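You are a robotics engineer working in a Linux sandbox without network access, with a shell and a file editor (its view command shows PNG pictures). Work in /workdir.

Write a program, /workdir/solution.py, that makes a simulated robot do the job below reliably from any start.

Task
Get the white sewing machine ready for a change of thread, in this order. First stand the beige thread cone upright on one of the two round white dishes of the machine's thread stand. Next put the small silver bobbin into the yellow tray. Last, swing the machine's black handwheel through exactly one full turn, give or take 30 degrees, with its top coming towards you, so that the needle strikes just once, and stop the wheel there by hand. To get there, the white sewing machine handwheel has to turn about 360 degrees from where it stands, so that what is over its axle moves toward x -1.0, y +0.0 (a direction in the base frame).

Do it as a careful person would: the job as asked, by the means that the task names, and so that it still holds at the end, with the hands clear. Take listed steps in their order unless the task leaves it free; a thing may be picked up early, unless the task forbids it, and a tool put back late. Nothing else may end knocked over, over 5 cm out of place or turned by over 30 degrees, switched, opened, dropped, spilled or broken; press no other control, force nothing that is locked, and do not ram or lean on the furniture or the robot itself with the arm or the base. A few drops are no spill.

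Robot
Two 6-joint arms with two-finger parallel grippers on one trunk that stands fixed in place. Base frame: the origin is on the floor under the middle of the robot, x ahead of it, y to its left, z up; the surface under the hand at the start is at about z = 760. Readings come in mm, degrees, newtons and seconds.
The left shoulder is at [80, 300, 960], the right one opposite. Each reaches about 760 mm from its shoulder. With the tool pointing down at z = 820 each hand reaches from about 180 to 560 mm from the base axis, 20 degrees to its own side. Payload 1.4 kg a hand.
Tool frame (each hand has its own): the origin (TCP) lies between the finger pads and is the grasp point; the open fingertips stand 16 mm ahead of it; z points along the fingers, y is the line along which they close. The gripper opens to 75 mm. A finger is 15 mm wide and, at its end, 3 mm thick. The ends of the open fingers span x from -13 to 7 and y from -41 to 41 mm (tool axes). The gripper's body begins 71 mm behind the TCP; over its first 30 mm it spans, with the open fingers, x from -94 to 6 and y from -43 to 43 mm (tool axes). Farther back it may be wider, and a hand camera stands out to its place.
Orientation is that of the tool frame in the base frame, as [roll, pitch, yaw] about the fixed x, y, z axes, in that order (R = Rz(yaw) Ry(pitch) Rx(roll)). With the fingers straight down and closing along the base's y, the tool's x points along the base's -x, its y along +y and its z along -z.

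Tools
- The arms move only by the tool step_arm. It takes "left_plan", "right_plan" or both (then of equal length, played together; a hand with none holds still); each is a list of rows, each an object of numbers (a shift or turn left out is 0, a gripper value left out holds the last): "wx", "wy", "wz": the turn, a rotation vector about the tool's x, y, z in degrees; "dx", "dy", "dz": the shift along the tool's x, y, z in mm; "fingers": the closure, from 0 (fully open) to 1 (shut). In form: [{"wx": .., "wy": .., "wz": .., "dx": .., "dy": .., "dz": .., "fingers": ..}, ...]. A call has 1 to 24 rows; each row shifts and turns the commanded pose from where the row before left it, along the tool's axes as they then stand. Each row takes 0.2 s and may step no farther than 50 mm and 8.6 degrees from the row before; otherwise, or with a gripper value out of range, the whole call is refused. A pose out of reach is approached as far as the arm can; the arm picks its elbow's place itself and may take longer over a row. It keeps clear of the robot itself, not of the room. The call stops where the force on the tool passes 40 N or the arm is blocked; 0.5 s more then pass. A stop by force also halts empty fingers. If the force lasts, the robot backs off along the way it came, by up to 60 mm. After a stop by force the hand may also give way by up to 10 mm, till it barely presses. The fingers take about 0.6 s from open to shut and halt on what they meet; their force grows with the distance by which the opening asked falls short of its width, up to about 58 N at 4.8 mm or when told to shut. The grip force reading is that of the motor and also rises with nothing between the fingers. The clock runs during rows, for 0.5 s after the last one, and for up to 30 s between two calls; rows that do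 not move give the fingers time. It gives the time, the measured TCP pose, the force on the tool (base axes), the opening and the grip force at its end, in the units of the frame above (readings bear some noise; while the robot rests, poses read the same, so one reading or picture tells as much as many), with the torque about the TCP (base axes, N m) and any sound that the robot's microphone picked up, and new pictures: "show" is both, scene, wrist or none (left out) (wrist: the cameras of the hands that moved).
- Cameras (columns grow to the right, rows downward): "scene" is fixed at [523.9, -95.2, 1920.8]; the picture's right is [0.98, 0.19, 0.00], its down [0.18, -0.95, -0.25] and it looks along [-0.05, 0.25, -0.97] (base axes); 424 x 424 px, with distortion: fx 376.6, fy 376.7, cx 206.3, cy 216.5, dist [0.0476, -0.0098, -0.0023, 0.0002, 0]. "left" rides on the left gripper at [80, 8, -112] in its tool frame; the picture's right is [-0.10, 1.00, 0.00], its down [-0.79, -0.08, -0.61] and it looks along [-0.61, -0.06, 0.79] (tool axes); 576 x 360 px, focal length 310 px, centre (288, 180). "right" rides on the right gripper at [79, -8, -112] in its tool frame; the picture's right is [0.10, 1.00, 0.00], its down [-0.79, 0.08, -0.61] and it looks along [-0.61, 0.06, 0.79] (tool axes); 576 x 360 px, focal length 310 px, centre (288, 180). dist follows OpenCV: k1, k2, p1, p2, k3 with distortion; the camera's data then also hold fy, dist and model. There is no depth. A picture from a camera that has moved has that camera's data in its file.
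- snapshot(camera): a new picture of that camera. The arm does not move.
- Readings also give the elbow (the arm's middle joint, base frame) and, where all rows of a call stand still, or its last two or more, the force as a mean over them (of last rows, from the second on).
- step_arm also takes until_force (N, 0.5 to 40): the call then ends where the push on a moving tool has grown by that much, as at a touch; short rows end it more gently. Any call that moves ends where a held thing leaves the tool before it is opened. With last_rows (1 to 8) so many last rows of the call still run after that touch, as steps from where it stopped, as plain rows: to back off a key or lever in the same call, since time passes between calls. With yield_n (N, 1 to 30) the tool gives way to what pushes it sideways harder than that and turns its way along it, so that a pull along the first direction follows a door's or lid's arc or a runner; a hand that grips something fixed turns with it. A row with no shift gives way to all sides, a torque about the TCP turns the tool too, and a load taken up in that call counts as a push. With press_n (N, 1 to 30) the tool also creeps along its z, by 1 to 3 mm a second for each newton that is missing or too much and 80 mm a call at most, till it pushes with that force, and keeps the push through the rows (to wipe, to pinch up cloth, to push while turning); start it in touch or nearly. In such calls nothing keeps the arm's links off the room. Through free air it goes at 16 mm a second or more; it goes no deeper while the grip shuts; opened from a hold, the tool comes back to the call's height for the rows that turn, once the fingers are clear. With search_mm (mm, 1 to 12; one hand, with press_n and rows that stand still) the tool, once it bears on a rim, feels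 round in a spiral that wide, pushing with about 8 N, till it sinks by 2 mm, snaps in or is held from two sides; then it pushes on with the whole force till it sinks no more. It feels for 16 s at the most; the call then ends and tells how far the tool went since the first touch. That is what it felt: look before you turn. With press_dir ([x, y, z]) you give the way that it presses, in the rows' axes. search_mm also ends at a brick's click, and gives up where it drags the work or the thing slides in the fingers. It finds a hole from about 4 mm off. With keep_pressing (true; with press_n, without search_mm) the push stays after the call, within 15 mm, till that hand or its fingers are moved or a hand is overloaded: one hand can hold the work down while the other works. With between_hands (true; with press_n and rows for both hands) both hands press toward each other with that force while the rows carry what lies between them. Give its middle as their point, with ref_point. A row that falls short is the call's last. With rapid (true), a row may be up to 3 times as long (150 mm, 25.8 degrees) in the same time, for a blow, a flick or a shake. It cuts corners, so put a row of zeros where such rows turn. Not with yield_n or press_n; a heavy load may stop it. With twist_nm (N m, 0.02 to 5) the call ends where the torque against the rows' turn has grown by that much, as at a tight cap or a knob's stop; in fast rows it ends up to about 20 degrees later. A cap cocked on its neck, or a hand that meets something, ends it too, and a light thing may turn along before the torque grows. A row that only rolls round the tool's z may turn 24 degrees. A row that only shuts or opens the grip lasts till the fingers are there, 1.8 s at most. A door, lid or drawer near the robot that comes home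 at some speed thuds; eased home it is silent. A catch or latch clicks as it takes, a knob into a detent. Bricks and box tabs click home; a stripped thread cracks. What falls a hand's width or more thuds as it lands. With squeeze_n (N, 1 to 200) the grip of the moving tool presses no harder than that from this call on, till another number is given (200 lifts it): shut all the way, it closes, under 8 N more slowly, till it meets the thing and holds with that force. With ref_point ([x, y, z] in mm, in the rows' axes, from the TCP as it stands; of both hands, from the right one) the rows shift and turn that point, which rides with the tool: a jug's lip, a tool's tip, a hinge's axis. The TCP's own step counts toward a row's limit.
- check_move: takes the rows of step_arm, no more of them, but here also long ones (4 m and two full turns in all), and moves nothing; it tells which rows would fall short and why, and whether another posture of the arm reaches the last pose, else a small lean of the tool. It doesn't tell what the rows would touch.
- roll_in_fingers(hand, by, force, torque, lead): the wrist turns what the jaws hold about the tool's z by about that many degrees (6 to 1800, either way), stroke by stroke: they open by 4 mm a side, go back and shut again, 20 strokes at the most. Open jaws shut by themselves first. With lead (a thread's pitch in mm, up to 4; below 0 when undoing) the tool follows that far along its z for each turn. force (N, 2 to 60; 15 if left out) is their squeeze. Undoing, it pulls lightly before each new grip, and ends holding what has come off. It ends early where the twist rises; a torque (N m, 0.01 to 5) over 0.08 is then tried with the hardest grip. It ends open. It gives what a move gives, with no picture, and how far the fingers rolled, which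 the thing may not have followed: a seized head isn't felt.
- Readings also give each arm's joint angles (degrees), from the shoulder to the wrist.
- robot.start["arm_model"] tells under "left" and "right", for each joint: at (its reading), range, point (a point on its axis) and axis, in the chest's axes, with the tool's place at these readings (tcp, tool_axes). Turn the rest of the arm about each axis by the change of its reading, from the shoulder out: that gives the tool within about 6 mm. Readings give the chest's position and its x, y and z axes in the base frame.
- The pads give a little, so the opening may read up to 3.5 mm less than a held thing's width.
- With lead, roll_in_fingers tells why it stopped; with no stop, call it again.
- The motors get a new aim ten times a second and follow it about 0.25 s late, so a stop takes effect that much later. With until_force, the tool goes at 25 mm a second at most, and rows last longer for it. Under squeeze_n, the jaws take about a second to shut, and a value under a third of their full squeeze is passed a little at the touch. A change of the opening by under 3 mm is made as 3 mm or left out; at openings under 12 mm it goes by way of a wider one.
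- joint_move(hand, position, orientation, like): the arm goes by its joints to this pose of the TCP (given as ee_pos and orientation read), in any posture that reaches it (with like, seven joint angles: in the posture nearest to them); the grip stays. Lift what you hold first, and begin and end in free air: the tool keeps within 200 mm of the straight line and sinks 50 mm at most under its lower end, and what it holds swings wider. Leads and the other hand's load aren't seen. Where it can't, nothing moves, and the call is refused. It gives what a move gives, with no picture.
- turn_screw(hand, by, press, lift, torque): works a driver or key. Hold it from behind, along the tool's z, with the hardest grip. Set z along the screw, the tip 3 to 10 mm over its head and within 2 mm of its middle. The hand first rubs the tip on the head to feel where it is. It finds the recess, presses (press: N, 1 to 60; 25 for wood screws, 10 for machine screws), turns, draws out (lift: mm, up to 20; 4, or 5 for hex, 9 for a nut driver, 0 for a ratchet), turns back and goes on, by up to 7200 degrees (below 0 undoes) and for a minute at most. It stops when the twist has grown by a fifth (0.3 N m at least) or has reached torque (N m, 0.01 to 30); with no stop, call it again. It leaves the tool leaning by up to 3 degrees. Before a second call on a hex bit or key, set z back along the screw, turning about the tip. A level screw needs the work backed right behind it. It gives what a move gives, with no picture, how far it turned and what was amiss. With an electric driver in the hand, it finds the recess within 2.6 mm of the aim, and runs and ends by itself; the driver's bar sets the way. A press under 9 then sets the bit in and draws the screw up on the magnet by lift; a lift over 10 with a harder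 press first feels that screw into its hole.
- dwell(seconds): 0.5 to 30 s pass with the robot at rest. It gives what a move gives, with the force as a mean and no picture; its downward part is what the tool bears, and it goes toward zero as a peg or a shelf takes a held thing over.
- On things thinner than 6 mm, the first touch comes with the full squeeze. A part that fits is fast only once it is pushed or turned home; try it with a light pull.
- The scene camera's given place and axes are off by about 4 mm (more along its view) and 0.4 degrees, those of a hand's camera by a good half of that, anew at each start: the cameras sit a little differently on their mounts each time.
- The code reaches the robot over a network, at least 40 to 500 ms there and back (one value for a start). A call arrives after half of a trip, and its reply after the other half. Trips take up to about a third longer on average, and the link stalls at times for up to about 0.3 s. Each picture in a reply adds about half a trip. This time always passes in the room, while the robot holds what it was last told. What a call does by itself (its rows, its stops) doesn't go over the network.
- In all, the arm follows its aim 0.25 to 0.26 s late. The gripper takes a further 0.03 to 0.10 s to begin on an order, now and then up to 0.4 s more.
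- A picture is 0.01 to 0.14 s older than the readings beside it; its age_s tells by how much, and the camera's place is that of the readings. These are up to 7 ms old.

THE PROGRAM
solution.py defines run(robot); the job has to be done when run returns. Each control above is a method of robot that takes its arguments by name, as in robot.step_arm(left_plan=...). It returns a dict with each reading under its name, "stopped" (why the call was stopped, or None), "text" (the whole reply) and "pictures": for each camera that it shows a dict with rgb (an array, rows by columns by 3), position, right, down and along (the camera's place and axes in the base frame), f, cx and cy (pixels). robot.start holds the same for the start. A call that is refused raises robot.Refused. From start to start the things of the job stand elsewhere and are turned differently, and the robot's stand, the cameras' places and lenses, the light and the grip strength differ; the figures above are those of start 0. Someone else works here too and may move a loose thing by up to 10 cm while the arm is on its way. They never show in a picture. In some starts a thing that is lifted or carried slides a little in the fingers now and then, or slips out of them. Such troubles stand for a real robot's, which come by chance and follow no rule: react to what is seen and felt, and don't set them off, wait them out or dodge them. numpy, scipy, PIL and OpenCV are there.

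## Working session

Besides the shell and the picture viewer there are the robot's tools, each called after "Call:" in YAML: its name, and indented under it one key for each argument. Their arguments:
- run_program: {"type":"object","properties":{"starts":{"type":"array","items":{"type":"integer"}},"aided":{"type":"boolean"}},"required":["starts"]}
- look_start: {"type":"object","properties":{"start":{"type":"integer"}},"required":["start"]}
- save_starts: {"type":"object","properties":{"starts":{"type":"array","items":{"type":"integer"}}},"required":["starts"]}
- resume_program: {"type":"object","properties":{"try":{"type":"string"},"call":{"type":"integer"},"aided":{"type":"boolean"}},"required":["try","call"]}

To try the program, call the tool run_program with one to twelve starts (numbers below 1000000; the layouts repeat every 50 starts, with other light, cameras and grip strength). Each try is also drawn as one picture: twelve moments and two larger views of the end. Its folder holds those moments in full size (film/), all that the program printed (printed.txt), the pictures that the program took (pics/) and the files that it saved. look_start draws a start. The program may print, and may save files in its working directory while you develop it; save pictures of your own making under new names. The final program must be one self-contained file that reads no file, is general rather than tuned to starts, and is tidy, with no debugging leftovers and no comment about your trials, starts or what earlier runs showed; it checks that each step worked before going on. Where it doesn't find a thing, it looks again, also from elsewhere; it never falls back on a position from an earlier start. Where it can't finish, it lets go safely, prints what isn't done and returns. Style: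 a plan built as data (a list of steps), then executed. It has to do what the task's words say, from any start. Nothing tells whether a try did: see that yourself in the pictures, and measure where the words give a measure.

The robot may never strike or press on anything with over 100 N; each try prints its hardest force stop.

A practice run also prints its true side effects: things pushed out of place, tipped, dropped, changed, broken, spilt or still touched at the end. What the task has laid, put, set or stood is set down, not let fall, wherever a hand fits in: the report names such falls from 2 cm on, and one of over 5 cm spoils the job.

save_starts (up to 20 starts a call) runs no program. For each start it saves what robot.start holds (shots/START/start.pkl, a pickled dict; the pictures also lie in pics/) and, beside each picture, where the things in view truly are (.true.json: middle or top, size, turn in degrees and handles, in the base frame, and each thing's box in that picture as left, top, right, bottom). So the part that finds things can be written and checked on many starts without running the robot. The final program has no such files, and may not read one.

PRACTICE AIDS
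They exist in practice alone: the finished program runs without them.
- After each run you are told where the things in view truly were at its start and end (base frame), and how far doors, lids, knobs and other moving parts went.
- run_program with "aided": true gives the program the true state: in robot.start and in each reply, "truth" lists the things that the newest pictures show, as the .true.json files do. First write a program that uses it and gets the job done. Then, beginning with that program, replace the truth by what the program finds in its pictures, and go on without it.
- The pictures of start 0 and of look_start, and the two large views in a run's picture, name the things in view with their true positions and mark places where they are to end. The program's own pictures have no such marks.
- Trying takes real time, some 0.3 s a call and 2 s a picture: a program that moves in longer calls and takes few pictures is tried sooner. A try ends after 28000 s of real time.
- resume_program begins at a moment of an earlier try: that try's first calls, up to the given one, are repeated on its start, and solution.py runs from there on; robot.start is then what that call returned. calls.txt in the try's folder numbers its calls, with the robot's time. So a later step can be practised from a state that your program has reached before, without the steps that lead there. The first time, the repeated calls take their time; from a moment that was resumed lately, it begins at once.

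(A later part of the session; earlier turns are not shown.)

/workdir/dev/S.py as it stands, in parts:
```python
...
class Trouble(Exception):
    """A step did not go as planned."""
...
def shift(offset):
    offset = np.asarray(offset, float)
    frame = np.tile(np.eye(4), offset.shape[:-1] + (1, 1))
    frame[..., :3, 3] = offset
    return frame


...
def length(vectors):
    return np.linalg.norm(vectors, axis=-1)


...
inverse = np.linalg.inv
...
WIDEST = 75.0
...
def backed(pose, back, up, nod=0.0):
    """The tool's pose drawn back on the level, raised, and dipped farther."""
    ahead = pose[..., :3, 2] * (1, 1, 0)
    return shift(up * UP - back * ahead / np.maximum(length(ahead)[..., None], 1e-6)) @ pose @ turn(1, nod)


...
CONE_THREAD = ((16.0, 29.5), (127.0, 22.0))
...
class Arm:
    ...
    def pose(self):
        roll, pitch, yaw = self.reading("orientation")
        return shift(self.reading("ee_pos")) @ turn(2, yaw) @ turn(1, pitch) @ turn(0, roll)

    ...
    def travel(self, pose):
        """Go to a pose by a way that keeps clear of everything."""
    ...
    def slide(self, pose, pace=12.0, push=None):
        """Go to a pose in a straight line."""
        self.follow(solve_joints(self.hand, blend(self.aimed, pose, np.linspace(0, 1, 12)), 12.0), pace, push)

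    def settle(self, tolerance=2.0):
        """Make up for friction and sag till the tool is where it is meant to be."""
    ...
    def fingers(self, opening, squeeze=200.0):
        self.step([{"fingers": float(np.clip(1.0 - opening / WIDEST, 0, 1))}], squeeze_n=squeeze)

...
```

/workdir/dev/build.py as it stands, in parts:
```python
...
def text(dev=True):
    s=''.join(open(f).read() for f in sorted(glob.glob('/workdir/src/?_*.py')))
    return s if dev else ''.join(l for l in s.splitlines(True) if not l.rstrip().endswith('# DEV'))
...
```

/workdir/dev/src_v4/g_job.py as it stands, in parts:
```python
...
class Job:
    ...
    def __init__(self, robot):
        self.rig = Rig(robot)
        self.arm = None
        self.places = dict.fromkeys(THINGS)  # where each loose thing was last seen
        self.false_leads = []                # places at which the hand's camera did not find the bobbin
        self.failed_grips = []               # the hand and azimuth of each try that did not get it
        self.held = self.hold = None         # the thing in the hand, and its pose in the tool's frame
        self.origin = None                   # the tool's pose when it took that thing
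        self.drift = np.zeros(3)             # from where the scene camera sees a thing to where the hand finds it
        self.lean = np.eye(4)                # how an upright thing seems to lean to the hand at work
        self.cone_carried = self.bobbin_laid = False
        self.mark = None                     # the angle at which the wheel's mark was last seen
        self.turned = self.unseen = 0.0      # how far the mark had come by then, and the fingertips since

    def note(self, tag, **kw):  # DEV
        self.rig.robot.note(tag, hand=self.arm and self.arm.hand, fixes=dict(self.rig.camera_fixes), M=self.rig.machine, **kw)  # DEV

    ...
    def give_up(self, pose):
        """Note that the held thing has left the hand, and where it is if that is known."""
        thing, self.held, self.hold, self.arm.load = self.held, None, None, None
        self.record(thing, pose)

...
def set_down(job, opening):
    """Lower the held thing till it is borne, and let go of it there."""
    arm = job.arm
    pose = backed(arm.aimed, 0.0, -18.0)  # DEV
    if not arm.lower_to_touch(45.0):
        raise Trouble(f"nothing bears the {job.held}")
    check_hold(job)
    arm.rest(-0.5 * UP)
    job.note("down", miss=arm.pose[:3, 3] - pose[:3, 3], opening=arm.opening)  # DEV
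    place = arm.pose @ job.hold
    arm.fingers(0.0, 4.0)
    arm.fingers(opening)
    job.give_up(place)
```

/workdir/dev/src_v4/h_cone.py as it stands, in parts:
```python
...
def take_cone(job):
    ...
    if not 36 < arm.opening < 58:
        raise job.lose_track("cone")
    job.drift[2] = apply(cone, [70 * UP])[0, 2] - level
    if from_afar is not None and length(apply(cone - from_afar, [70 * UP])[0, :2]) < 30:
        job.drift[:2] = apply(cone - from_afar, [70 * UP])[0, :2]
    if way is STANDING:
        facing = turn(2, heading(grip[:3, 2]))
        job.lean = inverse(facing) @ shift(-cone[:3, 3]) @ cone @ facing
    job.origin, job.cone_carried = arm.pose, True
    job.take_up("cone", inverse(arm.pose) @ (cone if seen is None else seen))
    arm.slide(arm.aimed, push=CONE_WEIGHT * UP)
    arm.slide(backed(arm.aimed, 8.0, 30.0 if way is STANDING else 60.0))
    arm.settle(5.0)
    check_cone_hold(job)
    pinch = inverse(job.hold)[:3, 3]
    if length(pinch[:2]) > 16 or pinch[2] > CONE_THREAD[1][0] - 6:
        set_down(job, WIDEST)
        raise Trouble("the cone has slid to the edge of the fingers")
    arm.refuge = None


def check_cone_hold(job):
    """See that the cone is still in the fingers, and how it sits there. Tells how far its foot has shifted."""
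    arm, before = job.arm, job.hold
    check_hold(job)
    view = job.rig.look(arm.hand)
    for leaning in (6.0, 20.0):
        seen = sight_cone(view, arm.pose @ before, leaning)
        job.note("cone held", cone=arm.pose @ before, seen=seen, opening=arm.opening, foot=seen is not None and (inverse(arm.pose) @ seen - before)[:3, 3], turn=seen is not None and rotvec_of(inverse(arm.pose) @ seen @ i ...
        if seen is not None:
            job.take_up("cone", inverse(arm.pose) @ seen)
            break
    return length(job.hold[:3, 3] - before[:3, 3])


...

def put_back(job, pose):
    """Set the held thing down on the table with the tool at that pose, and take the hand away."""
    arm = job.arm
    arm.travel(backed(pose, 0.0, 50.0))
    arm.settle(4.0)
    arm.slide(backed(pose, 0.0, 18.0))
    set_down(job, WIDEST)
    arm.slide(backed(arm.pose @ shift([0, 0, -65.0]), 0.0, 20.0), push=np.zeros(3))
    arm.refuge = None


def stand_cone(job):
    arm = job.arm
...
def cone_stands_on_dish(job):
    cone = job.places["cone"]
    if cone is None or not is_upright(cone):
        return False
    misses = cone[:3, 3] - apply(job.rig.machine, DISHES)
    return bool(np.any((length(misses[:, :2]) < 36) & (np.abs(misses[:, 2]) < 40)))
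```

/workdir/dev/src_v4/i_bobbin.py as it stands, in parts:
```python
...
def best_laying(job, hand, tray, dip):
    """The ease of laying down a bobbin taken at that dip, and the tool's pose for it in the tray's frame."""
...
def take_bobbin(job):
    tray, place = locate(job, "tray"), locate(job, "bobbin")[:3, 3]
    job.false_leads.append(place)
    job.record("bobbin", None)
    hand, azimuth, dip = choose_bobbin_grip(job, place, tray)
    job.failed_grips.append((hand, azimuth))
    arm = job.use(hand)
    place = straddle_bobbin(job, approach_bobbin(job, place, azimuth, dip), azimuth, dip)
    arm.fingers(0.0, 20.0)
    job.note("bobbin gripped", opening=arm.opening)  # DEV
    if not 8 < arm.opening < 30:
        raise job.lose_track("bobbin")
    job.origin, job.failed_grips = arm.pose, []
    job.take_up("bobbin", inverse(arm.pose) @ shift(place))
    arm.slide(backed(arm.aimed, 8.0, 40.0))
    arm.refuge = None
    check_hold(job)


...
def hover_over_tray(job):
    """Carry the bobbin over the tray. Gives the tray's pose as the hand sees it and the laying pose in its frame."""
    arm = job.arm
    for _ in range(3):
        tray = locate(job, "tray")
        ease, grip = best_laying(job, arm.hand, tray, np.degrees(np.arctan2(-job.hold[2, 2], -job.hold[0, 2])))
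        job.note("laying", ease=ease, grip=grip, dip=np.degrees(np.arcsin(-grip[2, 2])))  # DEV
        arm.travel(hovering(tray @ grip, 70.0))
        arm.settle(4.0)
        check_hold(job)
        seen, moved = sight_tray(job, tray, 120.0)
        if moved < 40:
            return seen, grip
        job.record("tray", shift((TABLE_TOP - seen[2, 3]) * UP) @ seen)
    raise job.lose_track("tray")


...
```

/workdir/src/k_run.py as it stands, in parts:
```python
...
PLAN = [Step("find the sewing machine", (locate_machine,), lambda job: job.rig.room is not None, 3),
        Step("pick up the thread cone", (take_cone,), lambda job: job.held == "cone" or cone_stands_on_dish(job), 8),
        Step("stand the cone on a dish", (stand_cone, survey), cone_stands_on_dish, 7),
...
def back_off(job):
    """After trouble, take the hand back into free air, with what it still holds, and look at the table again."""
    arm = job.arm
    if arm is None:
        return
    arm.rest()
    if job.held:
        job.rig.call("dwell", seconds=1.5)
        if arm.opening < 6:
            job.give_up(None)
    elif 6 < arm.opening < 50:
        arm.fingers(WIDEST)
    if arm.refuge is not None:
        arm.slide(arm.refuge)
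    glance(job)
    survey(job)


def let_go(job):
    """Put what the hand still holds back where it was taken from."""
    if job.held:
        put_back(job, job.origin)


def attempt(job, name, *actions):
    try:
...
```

```bash
cd /workdir; python - <<'EOF'
def sub(p,a,b):
    p='/workdir/src/'+p;s=open(p).read();assert s.count(a)==1,(p,a,s.count(a));open(p,'w').write(s.replace(a,b))
sub('g_job.py','''        self.origin = None                   # the tool's pose when it took that thing
''','''        self.origin = self.width = None      # the tool's pose and its opening when it took that thing
''')
sub('g_job.py','''    job.give_up(place)
''','''    job.give_up(place)


def put_down(job):
    """Set the held thing down on the table just under it, and take the hand away."""
    arm = job.arm
    set_down(job, WIDEST)
    arm.slide(backed(arm.pose @ shift([0, 0, -65.0]), 0.0, 20.0), push=np.zeros(3))
    arm.refuge = None


def put_back(job, pose):
    """Carry the held thing to where it rests on the table with the tool at that pose, and put it down."""
    job.arm.travel(backed(pose, 0.0, 50.0))
    job.arm.settle(4.0)
    job.arm.slide(backed(pose, 0.0, 18.0))
    put_down(job)


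def barely_lifted(job):
    return job.arm.pose[2, 3] < job.origin[2, 3] + 70


def let_go(job):
    """Put whatever the hand holds on the table: where it is if that is low, else where it was taken from."""
    if job.held and barely_lifted(job):
        put_down(job)
    elif job.held:
        put_back(job, job.origin)
''')
sub('h_cone.py','''def put_back(job, pose):
    """Set the held thing down on the table with the tool at that pose, and take the hand away."""
    arm = job.arm
    arm.travel(backed(pose, 0.0, 50.0))
    arm.settle(4.0)
    arm.slide(backed(pose, 0.0, 18.0))
    set_down(job, WIDEST)
    arm.slide(backed(arm.pose @ shift([0, 0, -65.0]), 0.0, 20.0), push=np.zeros(3))
    arm.refuge = None


''','')
sub('h_cone.py','job.origin, job.cone_carried = arm.pose, True','job.origin, job.width, job.cone_carried = arm.pose, arm.opening, True')
sub('h_cone.py','''    check_cone_hold(job)
    pinch = inverse(job.hold)[:3, 3]
    if length(pinch[:2]) > 16 or pinch[2] > CONE_THREAD[1][0] - 6:
        set_down(job, WIDEST)
        raise Trouble("the cone has slid to the edge of the fingers")
    arm.refuge = None

''','''    check_cone_hold(job)
    arm.refuge = None


def holds_cone_well(job):
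    """Whether the fingers have the cone by the full width of its thread, not by an edge."""
    if job.held != "cone":
        return False
    pinch = inverse(job.hold)[:3, 3]
    return job.arm.opening > job.width - 3.5 and length(pinch[:2]) < 16 and pinch[2] < CONE_THREAD[1][0] - 6

''')
sub('h_cone.py','''    """See that the cone is still in the fingers, and how it sits there. Tells how far its foot has shifted."""''','''    """See that the cone is still held well, and how it sits in the fingers. Tells how far its foot has shifted."""''')
sub('h_cone.py','''            break
    return length(job.hold''','''            break
    if not holds_cone_well(job):
        raise Trouble("the cone has slid to the edge of the fingers")
    return length(job.hold''')
sub('i_bobbin.py','job.origin, job.failed_grips = arm.pose, []','job.origin, job.width, job.failed_grips = arm.pose, arm.opening, []')
sub('i_bobbin.py','''        ease, grip = best_laying(job, arm.hand, tray, np.degrees(np.arctan2(-job.hold[2, 2], -job.hold[0, 2])))
        job.note("laying", ease=ease, grip''','''        grip = best_laying(job, arm.hand, tray, np.degrees(np.arctan2(-job.hold[2, 2], -job.hold[0, 2])))[1]
        job.note("laying", grip''')
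sub('k_run.py','''(take_cone,), lambda job: job.held == "cone" or cone_stands_on_dish(job), 8)''','''(let_go, take_cone), lambda job: holds_cone_well(job) or cone_stands_on_dish(job), 10)''')
sub('k_run.py','''def let_go(job):
    """Put what the hand still holds back where it was taken from."""
    if job.held:
        put_back(job, job.origin)


''','')
sub('k_run.py','''    """After trouble, take the hand back into free air, with what it still holds, and look at the table again."""''','''    """After trouble, take the hand back into free air and look at the table again.

    A cone that may have slid, or may drag on the table, is put down to be taken afresh.
    """''')
sub('k_run.py','''            job.give_up(None)
''','''            job.give_up(None)
        elif job.held == "cone" and (barely_lifted(job) or not holds_cone_well(job)):
            let_go(job)
''')
EOF
grep -n -B3 -A12 "renew" src/*.py | head -90
```

```text
src/c_vision.py-144-    spread = np.asarray(spread, float)
src/c_vision.py-145-    scaled = np.zeros(len(spread))
src/c_vision.py-146-    for reach in reaches:
src/c_vision.py:147:        pixels, normals = outline(scaled * spread, renew=True)
src/c_vision.py-148-        offsets, weights = find_edges(pixels, normals, reach)
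src/c_vision.py-149-        slopes = np.column_stack([np.sum((outline((scaled + 0.01 * step) * spread)[0] - pixels) * normals, axis=1)
src/c_vision.py-150-                                  for step in np.eye(len(spread))]) / 0.01
src/c_vision.py-151-        change = np.zeros(len(spread))
src/c_vision.py-152-        for tolerance in np.geomspace(reach, max(0.7, reach / 6), 6):
src/c_vision.py-153-            trust = weights / (1 + ((offsets - slopes @ change) / tolerance) ** 2) ** 2
src/c_vision.py-154-            change = np.linalg.solve(slopes.T @ (trust[:, None] * slopes) + np.eye(len(spread)),
src/c_vision.py-155-                                     slopes.T @ (trust * offsets) - scaled)
src/c_vision.py-156-        scaled += change
src/c_vision.py-157-    on_edge = (weights > 0.3) & (np.abs(offsets - slopes @ change) < 1.2)
src/c_vision.py-158-    return scaled * spread, on_edge.sum() / max((weights > 0).sum(), 1)
src/c_vision.py-159-
--
src/c_vision.py-223-    def moved(p):
src/c_vision.py-224-        return guess @ shift([p[0], p[1], 0]) @ turn(2, p[2]), view.pose @ shift(p[3:6]) @ twist(p[6:9])
src/c_vision.py-225-
src/c_vision.py:226:    def outline(p, renew=False):
src/c_vision.py-227-        frame, camera = moved(p)
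src/c_vision.py-228-        pixels = view.project(apply(frame, starts[kept]), camera)
src/c_vision.py-229-        return pixels, normals_of(pixels, view.project(apply(frame, ends[kept]), camera))
src/c_vision.py-230-
src/c_vision.py-231-    def find_edges(pixels, normals, reach):
src/c_vision.py-232-        offsets, steepness = nearest_edges(tones, pixels, normals, reach)
src/c_vision.py-233-        return offsets, (view.shows(pixels + 3 * normals) & view.shows(pixels - 3 * normals)) * ramp(steepness, 0, 0.08)
src/c_vision.py-234-
src/c_vision.py-235-    best, share = fit_outline(outline, find_edges, (40, 40, 4, 3, 3, 6, 0.3, 0.3, 0.3), (6, 5, 4, 3, 2, 2))
src/c_vision.py-236-    return moved(best) if share > 0.65 else None
src/c_vision.py-237-
src/c_vision.py-238-
--
src/d_find.py-51-    def moved(p):
src/d_find.py-52-        return shift(pivot + p[:3]) @ twist(p[3:]) @ shift(-pivot) @ pose
src/d_find.py-53-
src/d_find.py:54:    def outline(p, renew=False):
src/d_find.py:55:        if renew:
src/d_find.py-56-            strokes["starts"], strokes["ends"], strokes["owners"] = silhouette(view, parts, moved(p))
src/d_find.py-57-        pixels = view.project(apply(moved(p), strokes["starts"]))
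src/d_find.py-58-        return pixels, normals_of(pixels, view.project(apply(moved(p), strokes["ends"])))
src/d_find.py-59-
src/d_find.py-60-    def find_edges(pixels, normals, reach):
src/d_find.py-61-        offsets, steepness = np.zeros((2, len(pixels)))
src/d_find.py-62-        for owner, (_, channel, sign) in enumerate(parts):
src/d_find.py-63-            mine = strokes["owners"] == owner
src/d_find.py-64-            offsets[mine], steepness[mine] = nearest_edges(view.channels[channel], pixels[mine], normals[mine], reach, sign)
src/d_find.py-65-        clear = view.shows(pixels + (reach + 1) * normals) & view.shows(pixels - (reach + 1) * normals)
src/d_find.py-66-        return offsets, clear * np.maximum(ramp(steepness, 0.005, 0.035), 1e-3)
src/d_find.py-67-
```

```bash
cd /workdir && ls src dev runs | head -150 && wc -l src/*.py
```

```text
dev:
S.py
__pycache__
a.png
b.png
build.py
cache.pkl
data.py
fallback_027.py
final_038.py
harness.py
kin.py
lib0.py
logs.py
m0.png
m12.png
m24.png
m36.png
m48.png
mont.py
rows255.pkl
src_v1
src_v2
src_v3
src_v4
t_blk.py
t_blk2.py
t_bob.py
t_bob2.py
t_bv.py
t_cache.py
t_cn.py
t_cone.py
t_cone2.py
t_crank.py
t_dbg.py
t_dist.py
t_dn.py
t_fing.py
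t_fric.py
t_j.py
t_m2.py
t_machine.py
t_mv.py
t_op.py
t_pic.py
t_pin.py
t_plan.py
t_r2.py
t_raw.py
t_reach.py
t_scene.py
t_sl.py
t_str.py
t_sum.py
t_tab.py
t_things.py
t_tips.py
t_tray.py
t_wheel0.py
t_wr.py
t_wr2.py
t_wv.py
tab.py
wire.py
x1.py
x_fault.py
x_lay.py
x_look.py
x_swing.py
x_wheel.py

runs:
004_start49
005_start10
006_start10
007_start10
008_start10
009_start10
010_start10
011_start10
012_start10
013_start0
014_start0
014_start8
015_start1
015_start2
015_start3
015_start4
015_start5
015_start6
015_start7
015_start9
021_start2
021_start20
021_start3
021_start31
021_start49
021_start56
021_start72
021_start8
022_start20
022_start3
022_start31
022_start72
023_start11
023_start12
023_start13
023_start14
023_start15
023_start31
023_start49
023_start8
024_start16
024_start17
024_start18
024_start19
024_start21
024_start22
024_start23
024_start24
024_start25
024_start26
025_start22
026_start22
026_start27
026_start28
026_start29
026_start30
026_start32
026_start38
026_start41
026_start42
027_start33
027_start34
027_start35
027_start36
028_start1
028_start2
028_start4
028_start5
029_start2
030_start2
030_start6
030_start7
030_start9
031_start1
031_start10
031_start37
032_start200
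  202 src/a_arm.py
   61 src/b_shapes.py
  240 src/c_vision.py
  268 src/d_find.py
  111 src/e_room.py
  166 src/f_motion.py
  210 src/g_job.py
  192 src/h_cone.py
  178 src/i_bobbin.py
  129 src/j_wheel.py
   67 src/k_run.py
 1824 total
```

```bash
cd /workdir && cat src/g_job.py src/h_*.py
```

```text
# ---------------------------------------------------------------- the job's state and the survey

THINGS = ("cone", "tray", "bobbin")
AZIMUTHS = np.arange(-180.0, 180.0, 10.0)
SEARCH_SPOTS = np.array([(x, y, TABLE_TOP) for x, y in ((-170, -170), (50, -170), (-190, 70), (-190, 270), (190, -20))])


class Job:
    """What is known about the things, and which arm is at work."""

    def __init__(self, robot):
        self.rig = Rig(robot)
        self.arm = None
        self.places = dict.fromkeys(THINGS)  # where each loose thing was last seen
        self.false_leads = []                # places at which the hand's camera did not find the bobbin
        self.failed_grips = []               # the hand and azimuth of each try that did not get it
        self.held = self.hold = None         # the thing in the hand, and its pose in the tool's frame
        self.origin = self.width = None      # the tool's pose and its opening when it took that thing
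        self.drift = np.zeros(3)             # from where the scene camera sees a thing to where the hand finds it
        self.lean = np.eye(4)                # how an upright thing seems to lean to the hand at work
        self.cone_carried = self.bobbin_laid = False
        self.mark = None                     # the angle at which the wheel's mark was last seen
        self.turned = self.unseen = 0.0      # how far the mark had come by then, and the fingertips since

    def note(self, tag, **kw):  # DEV
        self.rig.robot.note(tag, hand=self.arm and self.arm.hand, fixes=dict(self.rig.camera_fixes), M=self.rig.machine, **kw)  # DEV

    def use(self, hand):
        """Put an arm to work and the other one out of the way."""
        for other in set(HANDS) - {hand}:
            self.rig.arms[other].park()
        self.arm = self.rig.arms[hand]
        return self.arm

    def record(self, thing, pose):
        """Note a thing's place, or with None that it is unknown, and keep the arms clear of it."""
        room = self.rig.room
        self.places[thing] = pose
        room.remove(thing)
        if thing == "cone" and pose is not None:
            room.put_balls(thing, placed(pose, CONE_BALLS))
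        elif thing == "cone" and self.held != thing:
            room.put_boxes(thing, self.rig.machine, CONE_ANYWHERE)
        elif pose is not None:
            room.put_boxes(thing, pose, TRAY_WALLS if thing == "tray" else BOBBIN_BOXES)

    def take_up(self, thing, hold):
        self.held, self.hold = thing, hold
        self.arm.load = placed(hold @ shift(-self.drift[2] * UP), CONE_BALLS) if thing == "cone" else None
        self.record(thing, None)

    def give_up(self, pose):
        """Note that the held thing has left the hand, and where it is if that is known."""
        thing, self.held, self.hold, self.arm.load = self.held, None, None, None
        self.record(thing, pose)

    def lose_track(self, thing):
        self.record(thing, None)
        return Trouble(f"the {thing} is not where it seemed to be")


def locate_machine(job):
    """Find the machine past the arms, then park them and place it afresh in the open view."""
    rig = job.rig
    for parked in (False, True):
        rig.camera_fixes["scene"], fix = np.eye(4), rig.camera_fixes["scene"]
        view = rig.look("scene")
        found = fit_machine(view, rig.machine) if parked else find_machine(view)
        if found is not None:
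            rig.machine, rig.room, fix = found[0], Room(found[0]), inverse(view.pose) @ found[1]
        elif not parked:
            for arm in rig.arms.values():
                arm.slide(backed(arm.aimed, 0.0, 50.0), 25.0)
            raise Trouble("it does not show")
        view.pose, rig.camera_fixes["scene"], rig.overview = view.pose @ fix, fix, view
        for thing in THINGS:
            job.record(thing, None)
        take_stock(job, view, THINGS)
        park_arms(job)


def best_bobbin(job, view):
    """The likeliest place of the bobbin within reach.

    The bed, which has round parts of its own, is less likely, as is a false lead; each of those makes the test stricter.
    """
    spots = table_spots(job.rig.machine, 2.5)
    spots = spots[spatial.distance.cdist(spots, list(ARM_BASE.values())).min(axis=1) < 740]
    leads = [(likeness - 0.25 * (place[2] > TABLE_TOP + 9)
              - 0.15 * sum(length(place - false) < 25 for false in job.false_leads), place)
             for likeness, place in find_bobbins(view, spots, 5)]
    likeness, place = max(leads, key=lambda lead: lead[0], default=(0.0, None))
    job.note("bobbin leads", scores=[lead[0] for lead in leads], best=place)  # DEV
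    return shift(place) if likeness > 0.34 + 0.03 * min(len(job.false_leads), 4) else None


def take_stock(job, view, things):
    """Note where a picture shows the named things."""
    machine, seen = job.rig.machine, {}
    if "cone" in things and job.cone_carried:
        seen["cone"] = find_cone(view, np.vstack([patch(dish, 42, 6) for dish in apply(machine, DISHES)]))
    if "cone" in things and seen.get("cone") is None:
        seen["cone"] = find_cone(view, table_spots(machine, 6.0))
    cone = job.places["cone"] if seen.get("cone") is None else seen["cone"]
    view.covered |= view.shape_mask(machine_shapes(machine))
    view.covered |= view.shape_mask([apply(cone, part[0]) for part in CONE_PARTS if cone is not None], 1)
    if "tray" in things:
        seen["tray"] = find_tray(view, table_spots(machine, 7.0))
    if "bobbin" in things:
        seen["bobbin"] = best_bobbin(job, view)
    for thing, pose in seen.items():
        if pose is not None:
            job.record(thing, pose)
    job.note("stock", **seen)  # DEV


def glance(job):
    """Take stock with the scene camera, the arms where they are."""
    job.rig.overview = job.rig.look("scene")
    take_stock(job, job.rig.overview, ("tray",) if job.held else THINGS)


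def park_arms(job):
    """Park the arms, but for one that holds something; they rise first if they may be near an unseen cone."""
    for arm in job.rig.arms.values():
        if not (job.held and arm is job.arm):
            if job.places["cone"] is None and job.held != "cone":
                arm.rise(975.0)
            arm.park()


def survey(job):
    park_arms(job)
    glance(job)


def locate(job, thing):
    """A thing's pose. If the scene camera has not shown it, the hands' cameras search the table."""
    rig = job.rig
    azimuths, dips = combinations(AZIMUTHS, (60.0, 75.0, 90.0))
    for spot in apply(rig.machine, SEARCH_SPOTS):
        if job.places[thing] is not None:
            break
        poses = shift(spot) @ aim(azimuths, dips) @ shift([50.0, 0.0, -250.0])
        inward = np.cos(np.radians(azimuths - heading(rig.machine[:3, 3] - spot)))
        options = []
        for hand in [job.arm.hand] if job.held else HANDS:
            scores = np.minimum(rig.room_now().ease(hand, poses[:, None], WIDEST), 0.7) + 0.003 * (dips - 90) + 0.05 * inward
            options.append((scores.max(), hand, np.argmax(scores)))
        score, hand, best = max(options)
        job.note("search", thing=thing, score=score, which=hand, az=azimuths[best], dip=dips[best])  # DEV
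        if score > 0:
            arm = job.use(hand)
            arm.travel(poses[best])
            if not job.held:
                arm.fingers(WIDEST)
            take_stock(job, rig.look(hand), (thing,))
    if job.places[thing] is None:
        raise Trouble(f"the {thing} shows nowhere")
    return job.places[thing]


def check_hold(job):
    if job.arm.opening < 6:
        raise Trouble(f"the {job.held} has slipped out of the fingers")


def set_down(job, opening):
    """Lower the held thing till it is borne, and let go of it there."""
    arm = job.arm
    pose = backed(arm.aimed, 0.0, -18.0)  # DEV
    if not arm.lower_to_touch(45.0):
        raise Trouble(f"nothing bears the {job.held}")
    check_hold(job)
    arm.rest(-0.5 * UP)
    job.note("down", miss=arm.pose[:3, 3] - pose[:3, 3], opening=arm.opening)  # DEV
    place = arm.pose @ job.hold
    arm.fingers(0.0, 4.0)
    arm.fingers(opening)
    job.give_up(place)


def put_down(job):
    """Set the held thing down on the table just under it, and take the hand away."""
    arm = job.arm
    set_down(job, WIDEST)
    arm.slide(backed(arm.pose @ shift([0, 0, -65.0]), 0.0, 20.0), push=np.zeros(3))
    arm.refuge = None


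def put_back(job, pose):
    """Carry the held thing to where it rests on the table with the tool at that pose, and put it down."""
    job.arm.travel(backed(pose, 0.0, 50.0))
    job.arm.settle(4.0)
    job.arm.slide(backed(pose, 0.0, 18.0))
    put_down(job)


def barely_lifted(job):
    return job.arm.pose[2, 3] < job.origin[2, 3] + 70


def let_go(job):
    """Put whatever the hand holds on the table: where it is if that is low, else where it was taken from."""
    if job.held and barely_lifted(job):
        put_down(job)
    elif job.held:
        put_back(job, job.origin)


# ---------------------------------------------------------------- the cone
# The hand takes it from the side, with the camera toward its foot, and carries it to the dish nearly level.

CONE_WEIGHT = 2.4
PLACE_STAGES = ((6.0, 40.0), (0.0, 5.0), (75.0, 15.0))  # (back, up) from the grip
Way = namedtuple("Way", "height azimuths dips stages")   # stages are (back, up, nod) in the cone's frame
STANDING = Way(108.0, AZIMUTHS, (10.0, 13.0, 16.0, 20.0), ((95.0, 35.0, 20.0), (45.0, 6.0, 4.0), (0.0, 0.0)))
LYING = Way(85.0, (0.0,), (0.0, 5.0, 10.0, 15.0), ((85.0, 0.0), (45.0, 0.0), (0.0, 0.0)))


def is_upright(cone):
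    return cone[2, 2] > 0.9


def side_grip(height, azimuth, dip):
    """The tool's pose in the cone's frame."""
    return shift(height * UP) @ aim(azimuth, dip) @ shift([0, 0, 2.0])


def staged(poses, stages):
    return np.stack([backed(poses, *stage) for stage in stages], axis=-3)


def best_placing(job, hand, hold, lean):
    """The easiest tool pose that stands the held cone on a dish, and its ease.

    At the end of the arm's reach the cone may be a little short of the middle and tipped back.
    """
    dish, azimuth, tip, short = combinations((0, 1), AZIMUTHS, (0.0, 3.0, 6.0, 9.0, 12.0), (0.0, 5.0, 10.0))
    level_hold = hold @ turn(2, heading(inverse(hold)[:3, 2]))
    feet = shift(apply(job.rig.machine, DISHES)[dish] + job.drift) @ turn(2, azimuth) @ shift(np.outer(short, (-1, 0, 0)))
    poses = feet @ lean @ turn(1, -tip) @ inverse(level_hold)
    ease = job.rig.room_now().ease(hand, staged(poses, PLACE_STAGES), WIDEST, ignoring=("cone",))
    sideways = np.abs(wrap(azimuth - heading(feet[:, :3, 3] - ARM_BASE[hand])))
    scores = np.minimum(ease, 0.7) - 0.025 * tip - 0.01 * short - 0.001 * sideways
    return poses[np.argmax(scores)], scores.max()


def best_picking(job, hand, cone, way, dip, roll=0.0):
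    """The easiest grip, in the cone's frame, on the cone at that pose, and its ease."""
    grips = side_grip(way.height, np.array(way.azimuths), dip) @ turn(2, roll)
    poses = cone @ staged(grips, way.stages)
    ease = job.rig.room_now().ease(hand, poses, WIDEST, touching=("table",), ignoring=("cone",))
    ease -= 0.001 * np.abs(wrap(heading(-poses[:, -1, :3, 0] + poses[:, -1, :3, 2]) - heading(cone[:3, 3] - ARM_BASE[hand])))
    return grips[np.argmax(ease)], ease.max()


def placing_eases(job, way):
    """For each hand and dip of the grip, how easily it would stand the cone on a dish."""
    return {(hand, dip): best_placing(job, hand, inverse(side_grip(way.height, 0.0, dip)), np.eye(4))[1]
            for hand in HANDS for dip in way.dips}


def best_carrying(job, cone, way, placings):
    """The score, hand and grip that best get the cone from that pose to a dish."""
    options = []
    for (hand, dip), placing in placings.items():
        if placing > -0.6:
            grip, picking = best_picking(job, hand, cone, way, dip)
            options.append((min(picking, placing + 0.2) + 0.2 * (picking + placing), hand, grip))
    return max(options, key=lambda option: option[0], default=(-9.0, None, None))


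def choose_cone_grip(job, cone, way):
    """A hand and a grip that reach a dish too; failing that, any with which the cone can be moved."""
    score, hand, grip = best_carrying(job, cone, way, placing_eases(job, way))
    job.note("cone grip", best=score, which=hand, up=cone[2, 2])  # DEV
    if score < 0:
        rolls = (0.0,) if way is STANDING else (0.0, 180.0)
        options = [(*best_picking(job, hand, cone, way, dip, roll), hand)
                   for hand in HANDS for dip in (-25.0, -10.0, 0.0, 10.0, 20.0, 30.0, 45.0) for roll in rolls]
        grip, score, hand = max(options, key=lambda option: option[1])
        job.note("cone regrip", best=score, which=hand, grip=rotvec_of(grip))  # DEV
    if score < -0.1:
        raise Trouble("neither arm reaches the cone")
    return hand, grip


def take_cone(job):
    rig, cone = job.rig, locate(job, "cone")
    way = STANDING if is_upright(cone) else LYING
    cone = shift(cone[:3, 3]) if way is STANDING else cone
    job.drift, job.lean, level = np.zeros(3), np.eye(4), apply(cone, [70 * UP])[0, 2]
    hand, grip = choose_cone_grip(job, cone, way)
    arm = job.use(hand)
    arm.travel(cone @ backed(grip, *way.stages[0]))
    arm.fingers(WIDEST)
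    from_afar = find_cone(rig.look("scene"), table_spots(rig.machine, 6.0))
    for stage, leaning, tolerance in zip(way.stages, (2.0 if way is STANDING else 6.0, 4.0, 2.0), (45.0, 18.0, 14.0)):
        arm.slide(cone @ backed(grip, *stage))
        arm.settle(3.0)
        seen = sight_cone(rig.look(hand), cone, leaning)
        job.note("cone seen", leaning=leaning, cone=cone, seen=seen, lean=seen is not None and np.degrees(seen[:2, 2]))  # DEV
        if seen is None or length(apply(seen - cone, [way.height * UP])) > tolerance:
            raise job.lose_track("cone")
        cone = seen
    arm.slide(cone @ grip)
    arm.settle()
    arm.fingers(0.0, 30.0 if way is STANDING else 50.0)
    seen = sight_cone(rig.look(hand), cone, 2.0)
    job.note("cone gripped", cone=cone, seen=seen, opening=arm.opening)  # DEV
    if not 36 < arm.opening < 58:
        raise job.lose_track("cone")
    job.drift[2] = apply(cone, [70 * UP])[0, 2] - level
    if from_afar is not None and length(apply(cone - from_afar, [70 * UP])[0, :2]) < 30:
        job.drift[:2] = apply(cone - from_afar, [70 * UP])[0, :2]
    if way is STANDING:
        facing = turn(2, heading(grip[:3, 2]))
        job.lean = inverse(facing) @ shift(-cone[:3, 3]) @ cone @ facing
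    job.origin, job.width, job.cone_carried = arm.pose, arm.opening, True
    job.take_up("cone", inverse(arm.pose) @ (cone if seen is None else seen))
    arm.slide(arm.aimed, push=CONE_WEIGHT * UP)
    arm.slide(backed(arm.aimed, 8.0, 30.0 if way is STANDING else 60.0))
    arm.settle(5.0)
    check_cone_hold(job)
    arm.refuge = None


def holds_cone_well(job):
    """Whether the fingers have the cone by the full width of its thread, not by an edge."""
    if job.held != "cone":
        return False
    pinch = inverse(job.hold)[:3, 3]
    return job.arm.opening > job.width - 3.5 and length(pinch[:2]) < 16 and pinch[2] < CONE_THREAD[1][0] - 6


def check_cone_hold(job):
    """See that the cone is still held well, and how it sits in the fingers. Tells how far its foot has shifted."""
    arm, before = job.arm, job.hold
    check_hold(job)
    view = job.rig.look(arm.hand)
    for leaning in (6.0, 20.0):
        seen = sight_cone(view, arm.pose @ before, leaning)
        job.note("cone held", cone=arm.pose @ before, seen=seen, opening=arm.opening, foot=seen is not None and (inverse(arm.pose) @ seen - before)[:3, 3], turn=seen is not None and rotvec_of(inverse(arm.pose) @ seen @ inverse(before)))  # DEV
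        if seen is not None:
            job.take_up("cone", inverse(arm.pose) @ seen)
            break
    if not holds_cone_well(job):
        raise Trouble("the cone has slid to the edge of the fingers")
    return length(job.hold[:3, 3] - before[:3, 3])


def move_cone_within_reach(job):
    """Put the cone back on the table, turned and placed so that it can be taken in a way that reaches a dish."""
    arm, rig, was = job.arm, job.rig, job.origin @ job.hold
    way = STANDING if was[2, 2] > 0.7 else LYING
    spots = table_spots(rig.machine, 55.0)
    inner = apply(inverse(rig.machine), spots)
    spots = spots[(inner[:, 2] == TABLE_TOP) & (box_gaps(inner, (*TABLE, 0, 2000)) < -100)]
    attitudes = turn(2, AZIMUTHS[::2]) if way is STANDING else lying(AZIMUTHS[::2])
    cones = (shift(spots)[:, None] @ attitudes).reshape(-1, 4, 4)
    poses = cones @ inverse(job.hold @ turn(2, heading(inverse(job.hold)[:3, 2])))
    ease = rig.room_now().ease(arm.hand, staged(poses, ((0, 0), (0, 50))), WIDEST, arm.load, touching=("table",))
    placings, best = placing_eases(job, way), np.argsort(-ease)[:60]
    scores = [min(ease[k], best_carrying(job, shift(cones[k, :3, 3]) if way is STANDING else cones[k], way, placings)[0])
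              for k in best]
    job.note("cone shift", score=max(scores), to=cones[best[np.argmax(scores)]])  # DEV
    if max(scores) < 0:
        raise Trouble("there is no place from which an arm gets the cone to a dish")
    put_back(job, poses[best[np.argmax(scores)]])


def stand_cone(job):
    arm = job.arm
    for _ in range(4):
        place, ease = best_placing(job, arm.hand, job.hold, job.lean)
        job.note("placing", place=place, ease=ease, tilt=np.degrees((place @ job.hold)[:2, 2]), drift=job.drift)  # DEV
        if ease < -0.6:
            return move_cone_within_reach(job)
        arm.push = CONE_WEIGHT * UP
        arm.travel(backed(place, *PLACE_STAGES[0]))
        arm.settle(4.0)
        if check_cone_hold(job) < 10:
            break
    arm.slide(backed(place, 0.0, 18.0))
    set_down(job, WIDEST)
    arm.refuge = backed(arm.pose, *PLACE_STAGES[2])
    arm.slide(arm.refuge, push=np.zeros(3))
    seen = sight_cone(job.rig.look(arm.hand), job.places["cone"], 8.0)
    job.note("cone left", cone=job.places["cone"], seen=seen, lean=seen is not None and np.degrees(seen[:2, 2]))  # DEV
    if seen is None or not is_upright(seen):
        raise job.lose_track("cone")


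def cone_stands_on_dish(job):
    cone = job.places["cone"]
    if cone is None or not is_upright(cone):
        return False
    misses = cone[:3, 3] - apply(job.rig.machine, DISHES)
    return bool(np.any((length(misses[:, :2]) < 36) & (np.abs(misses[:, 2]) < 40)))
```

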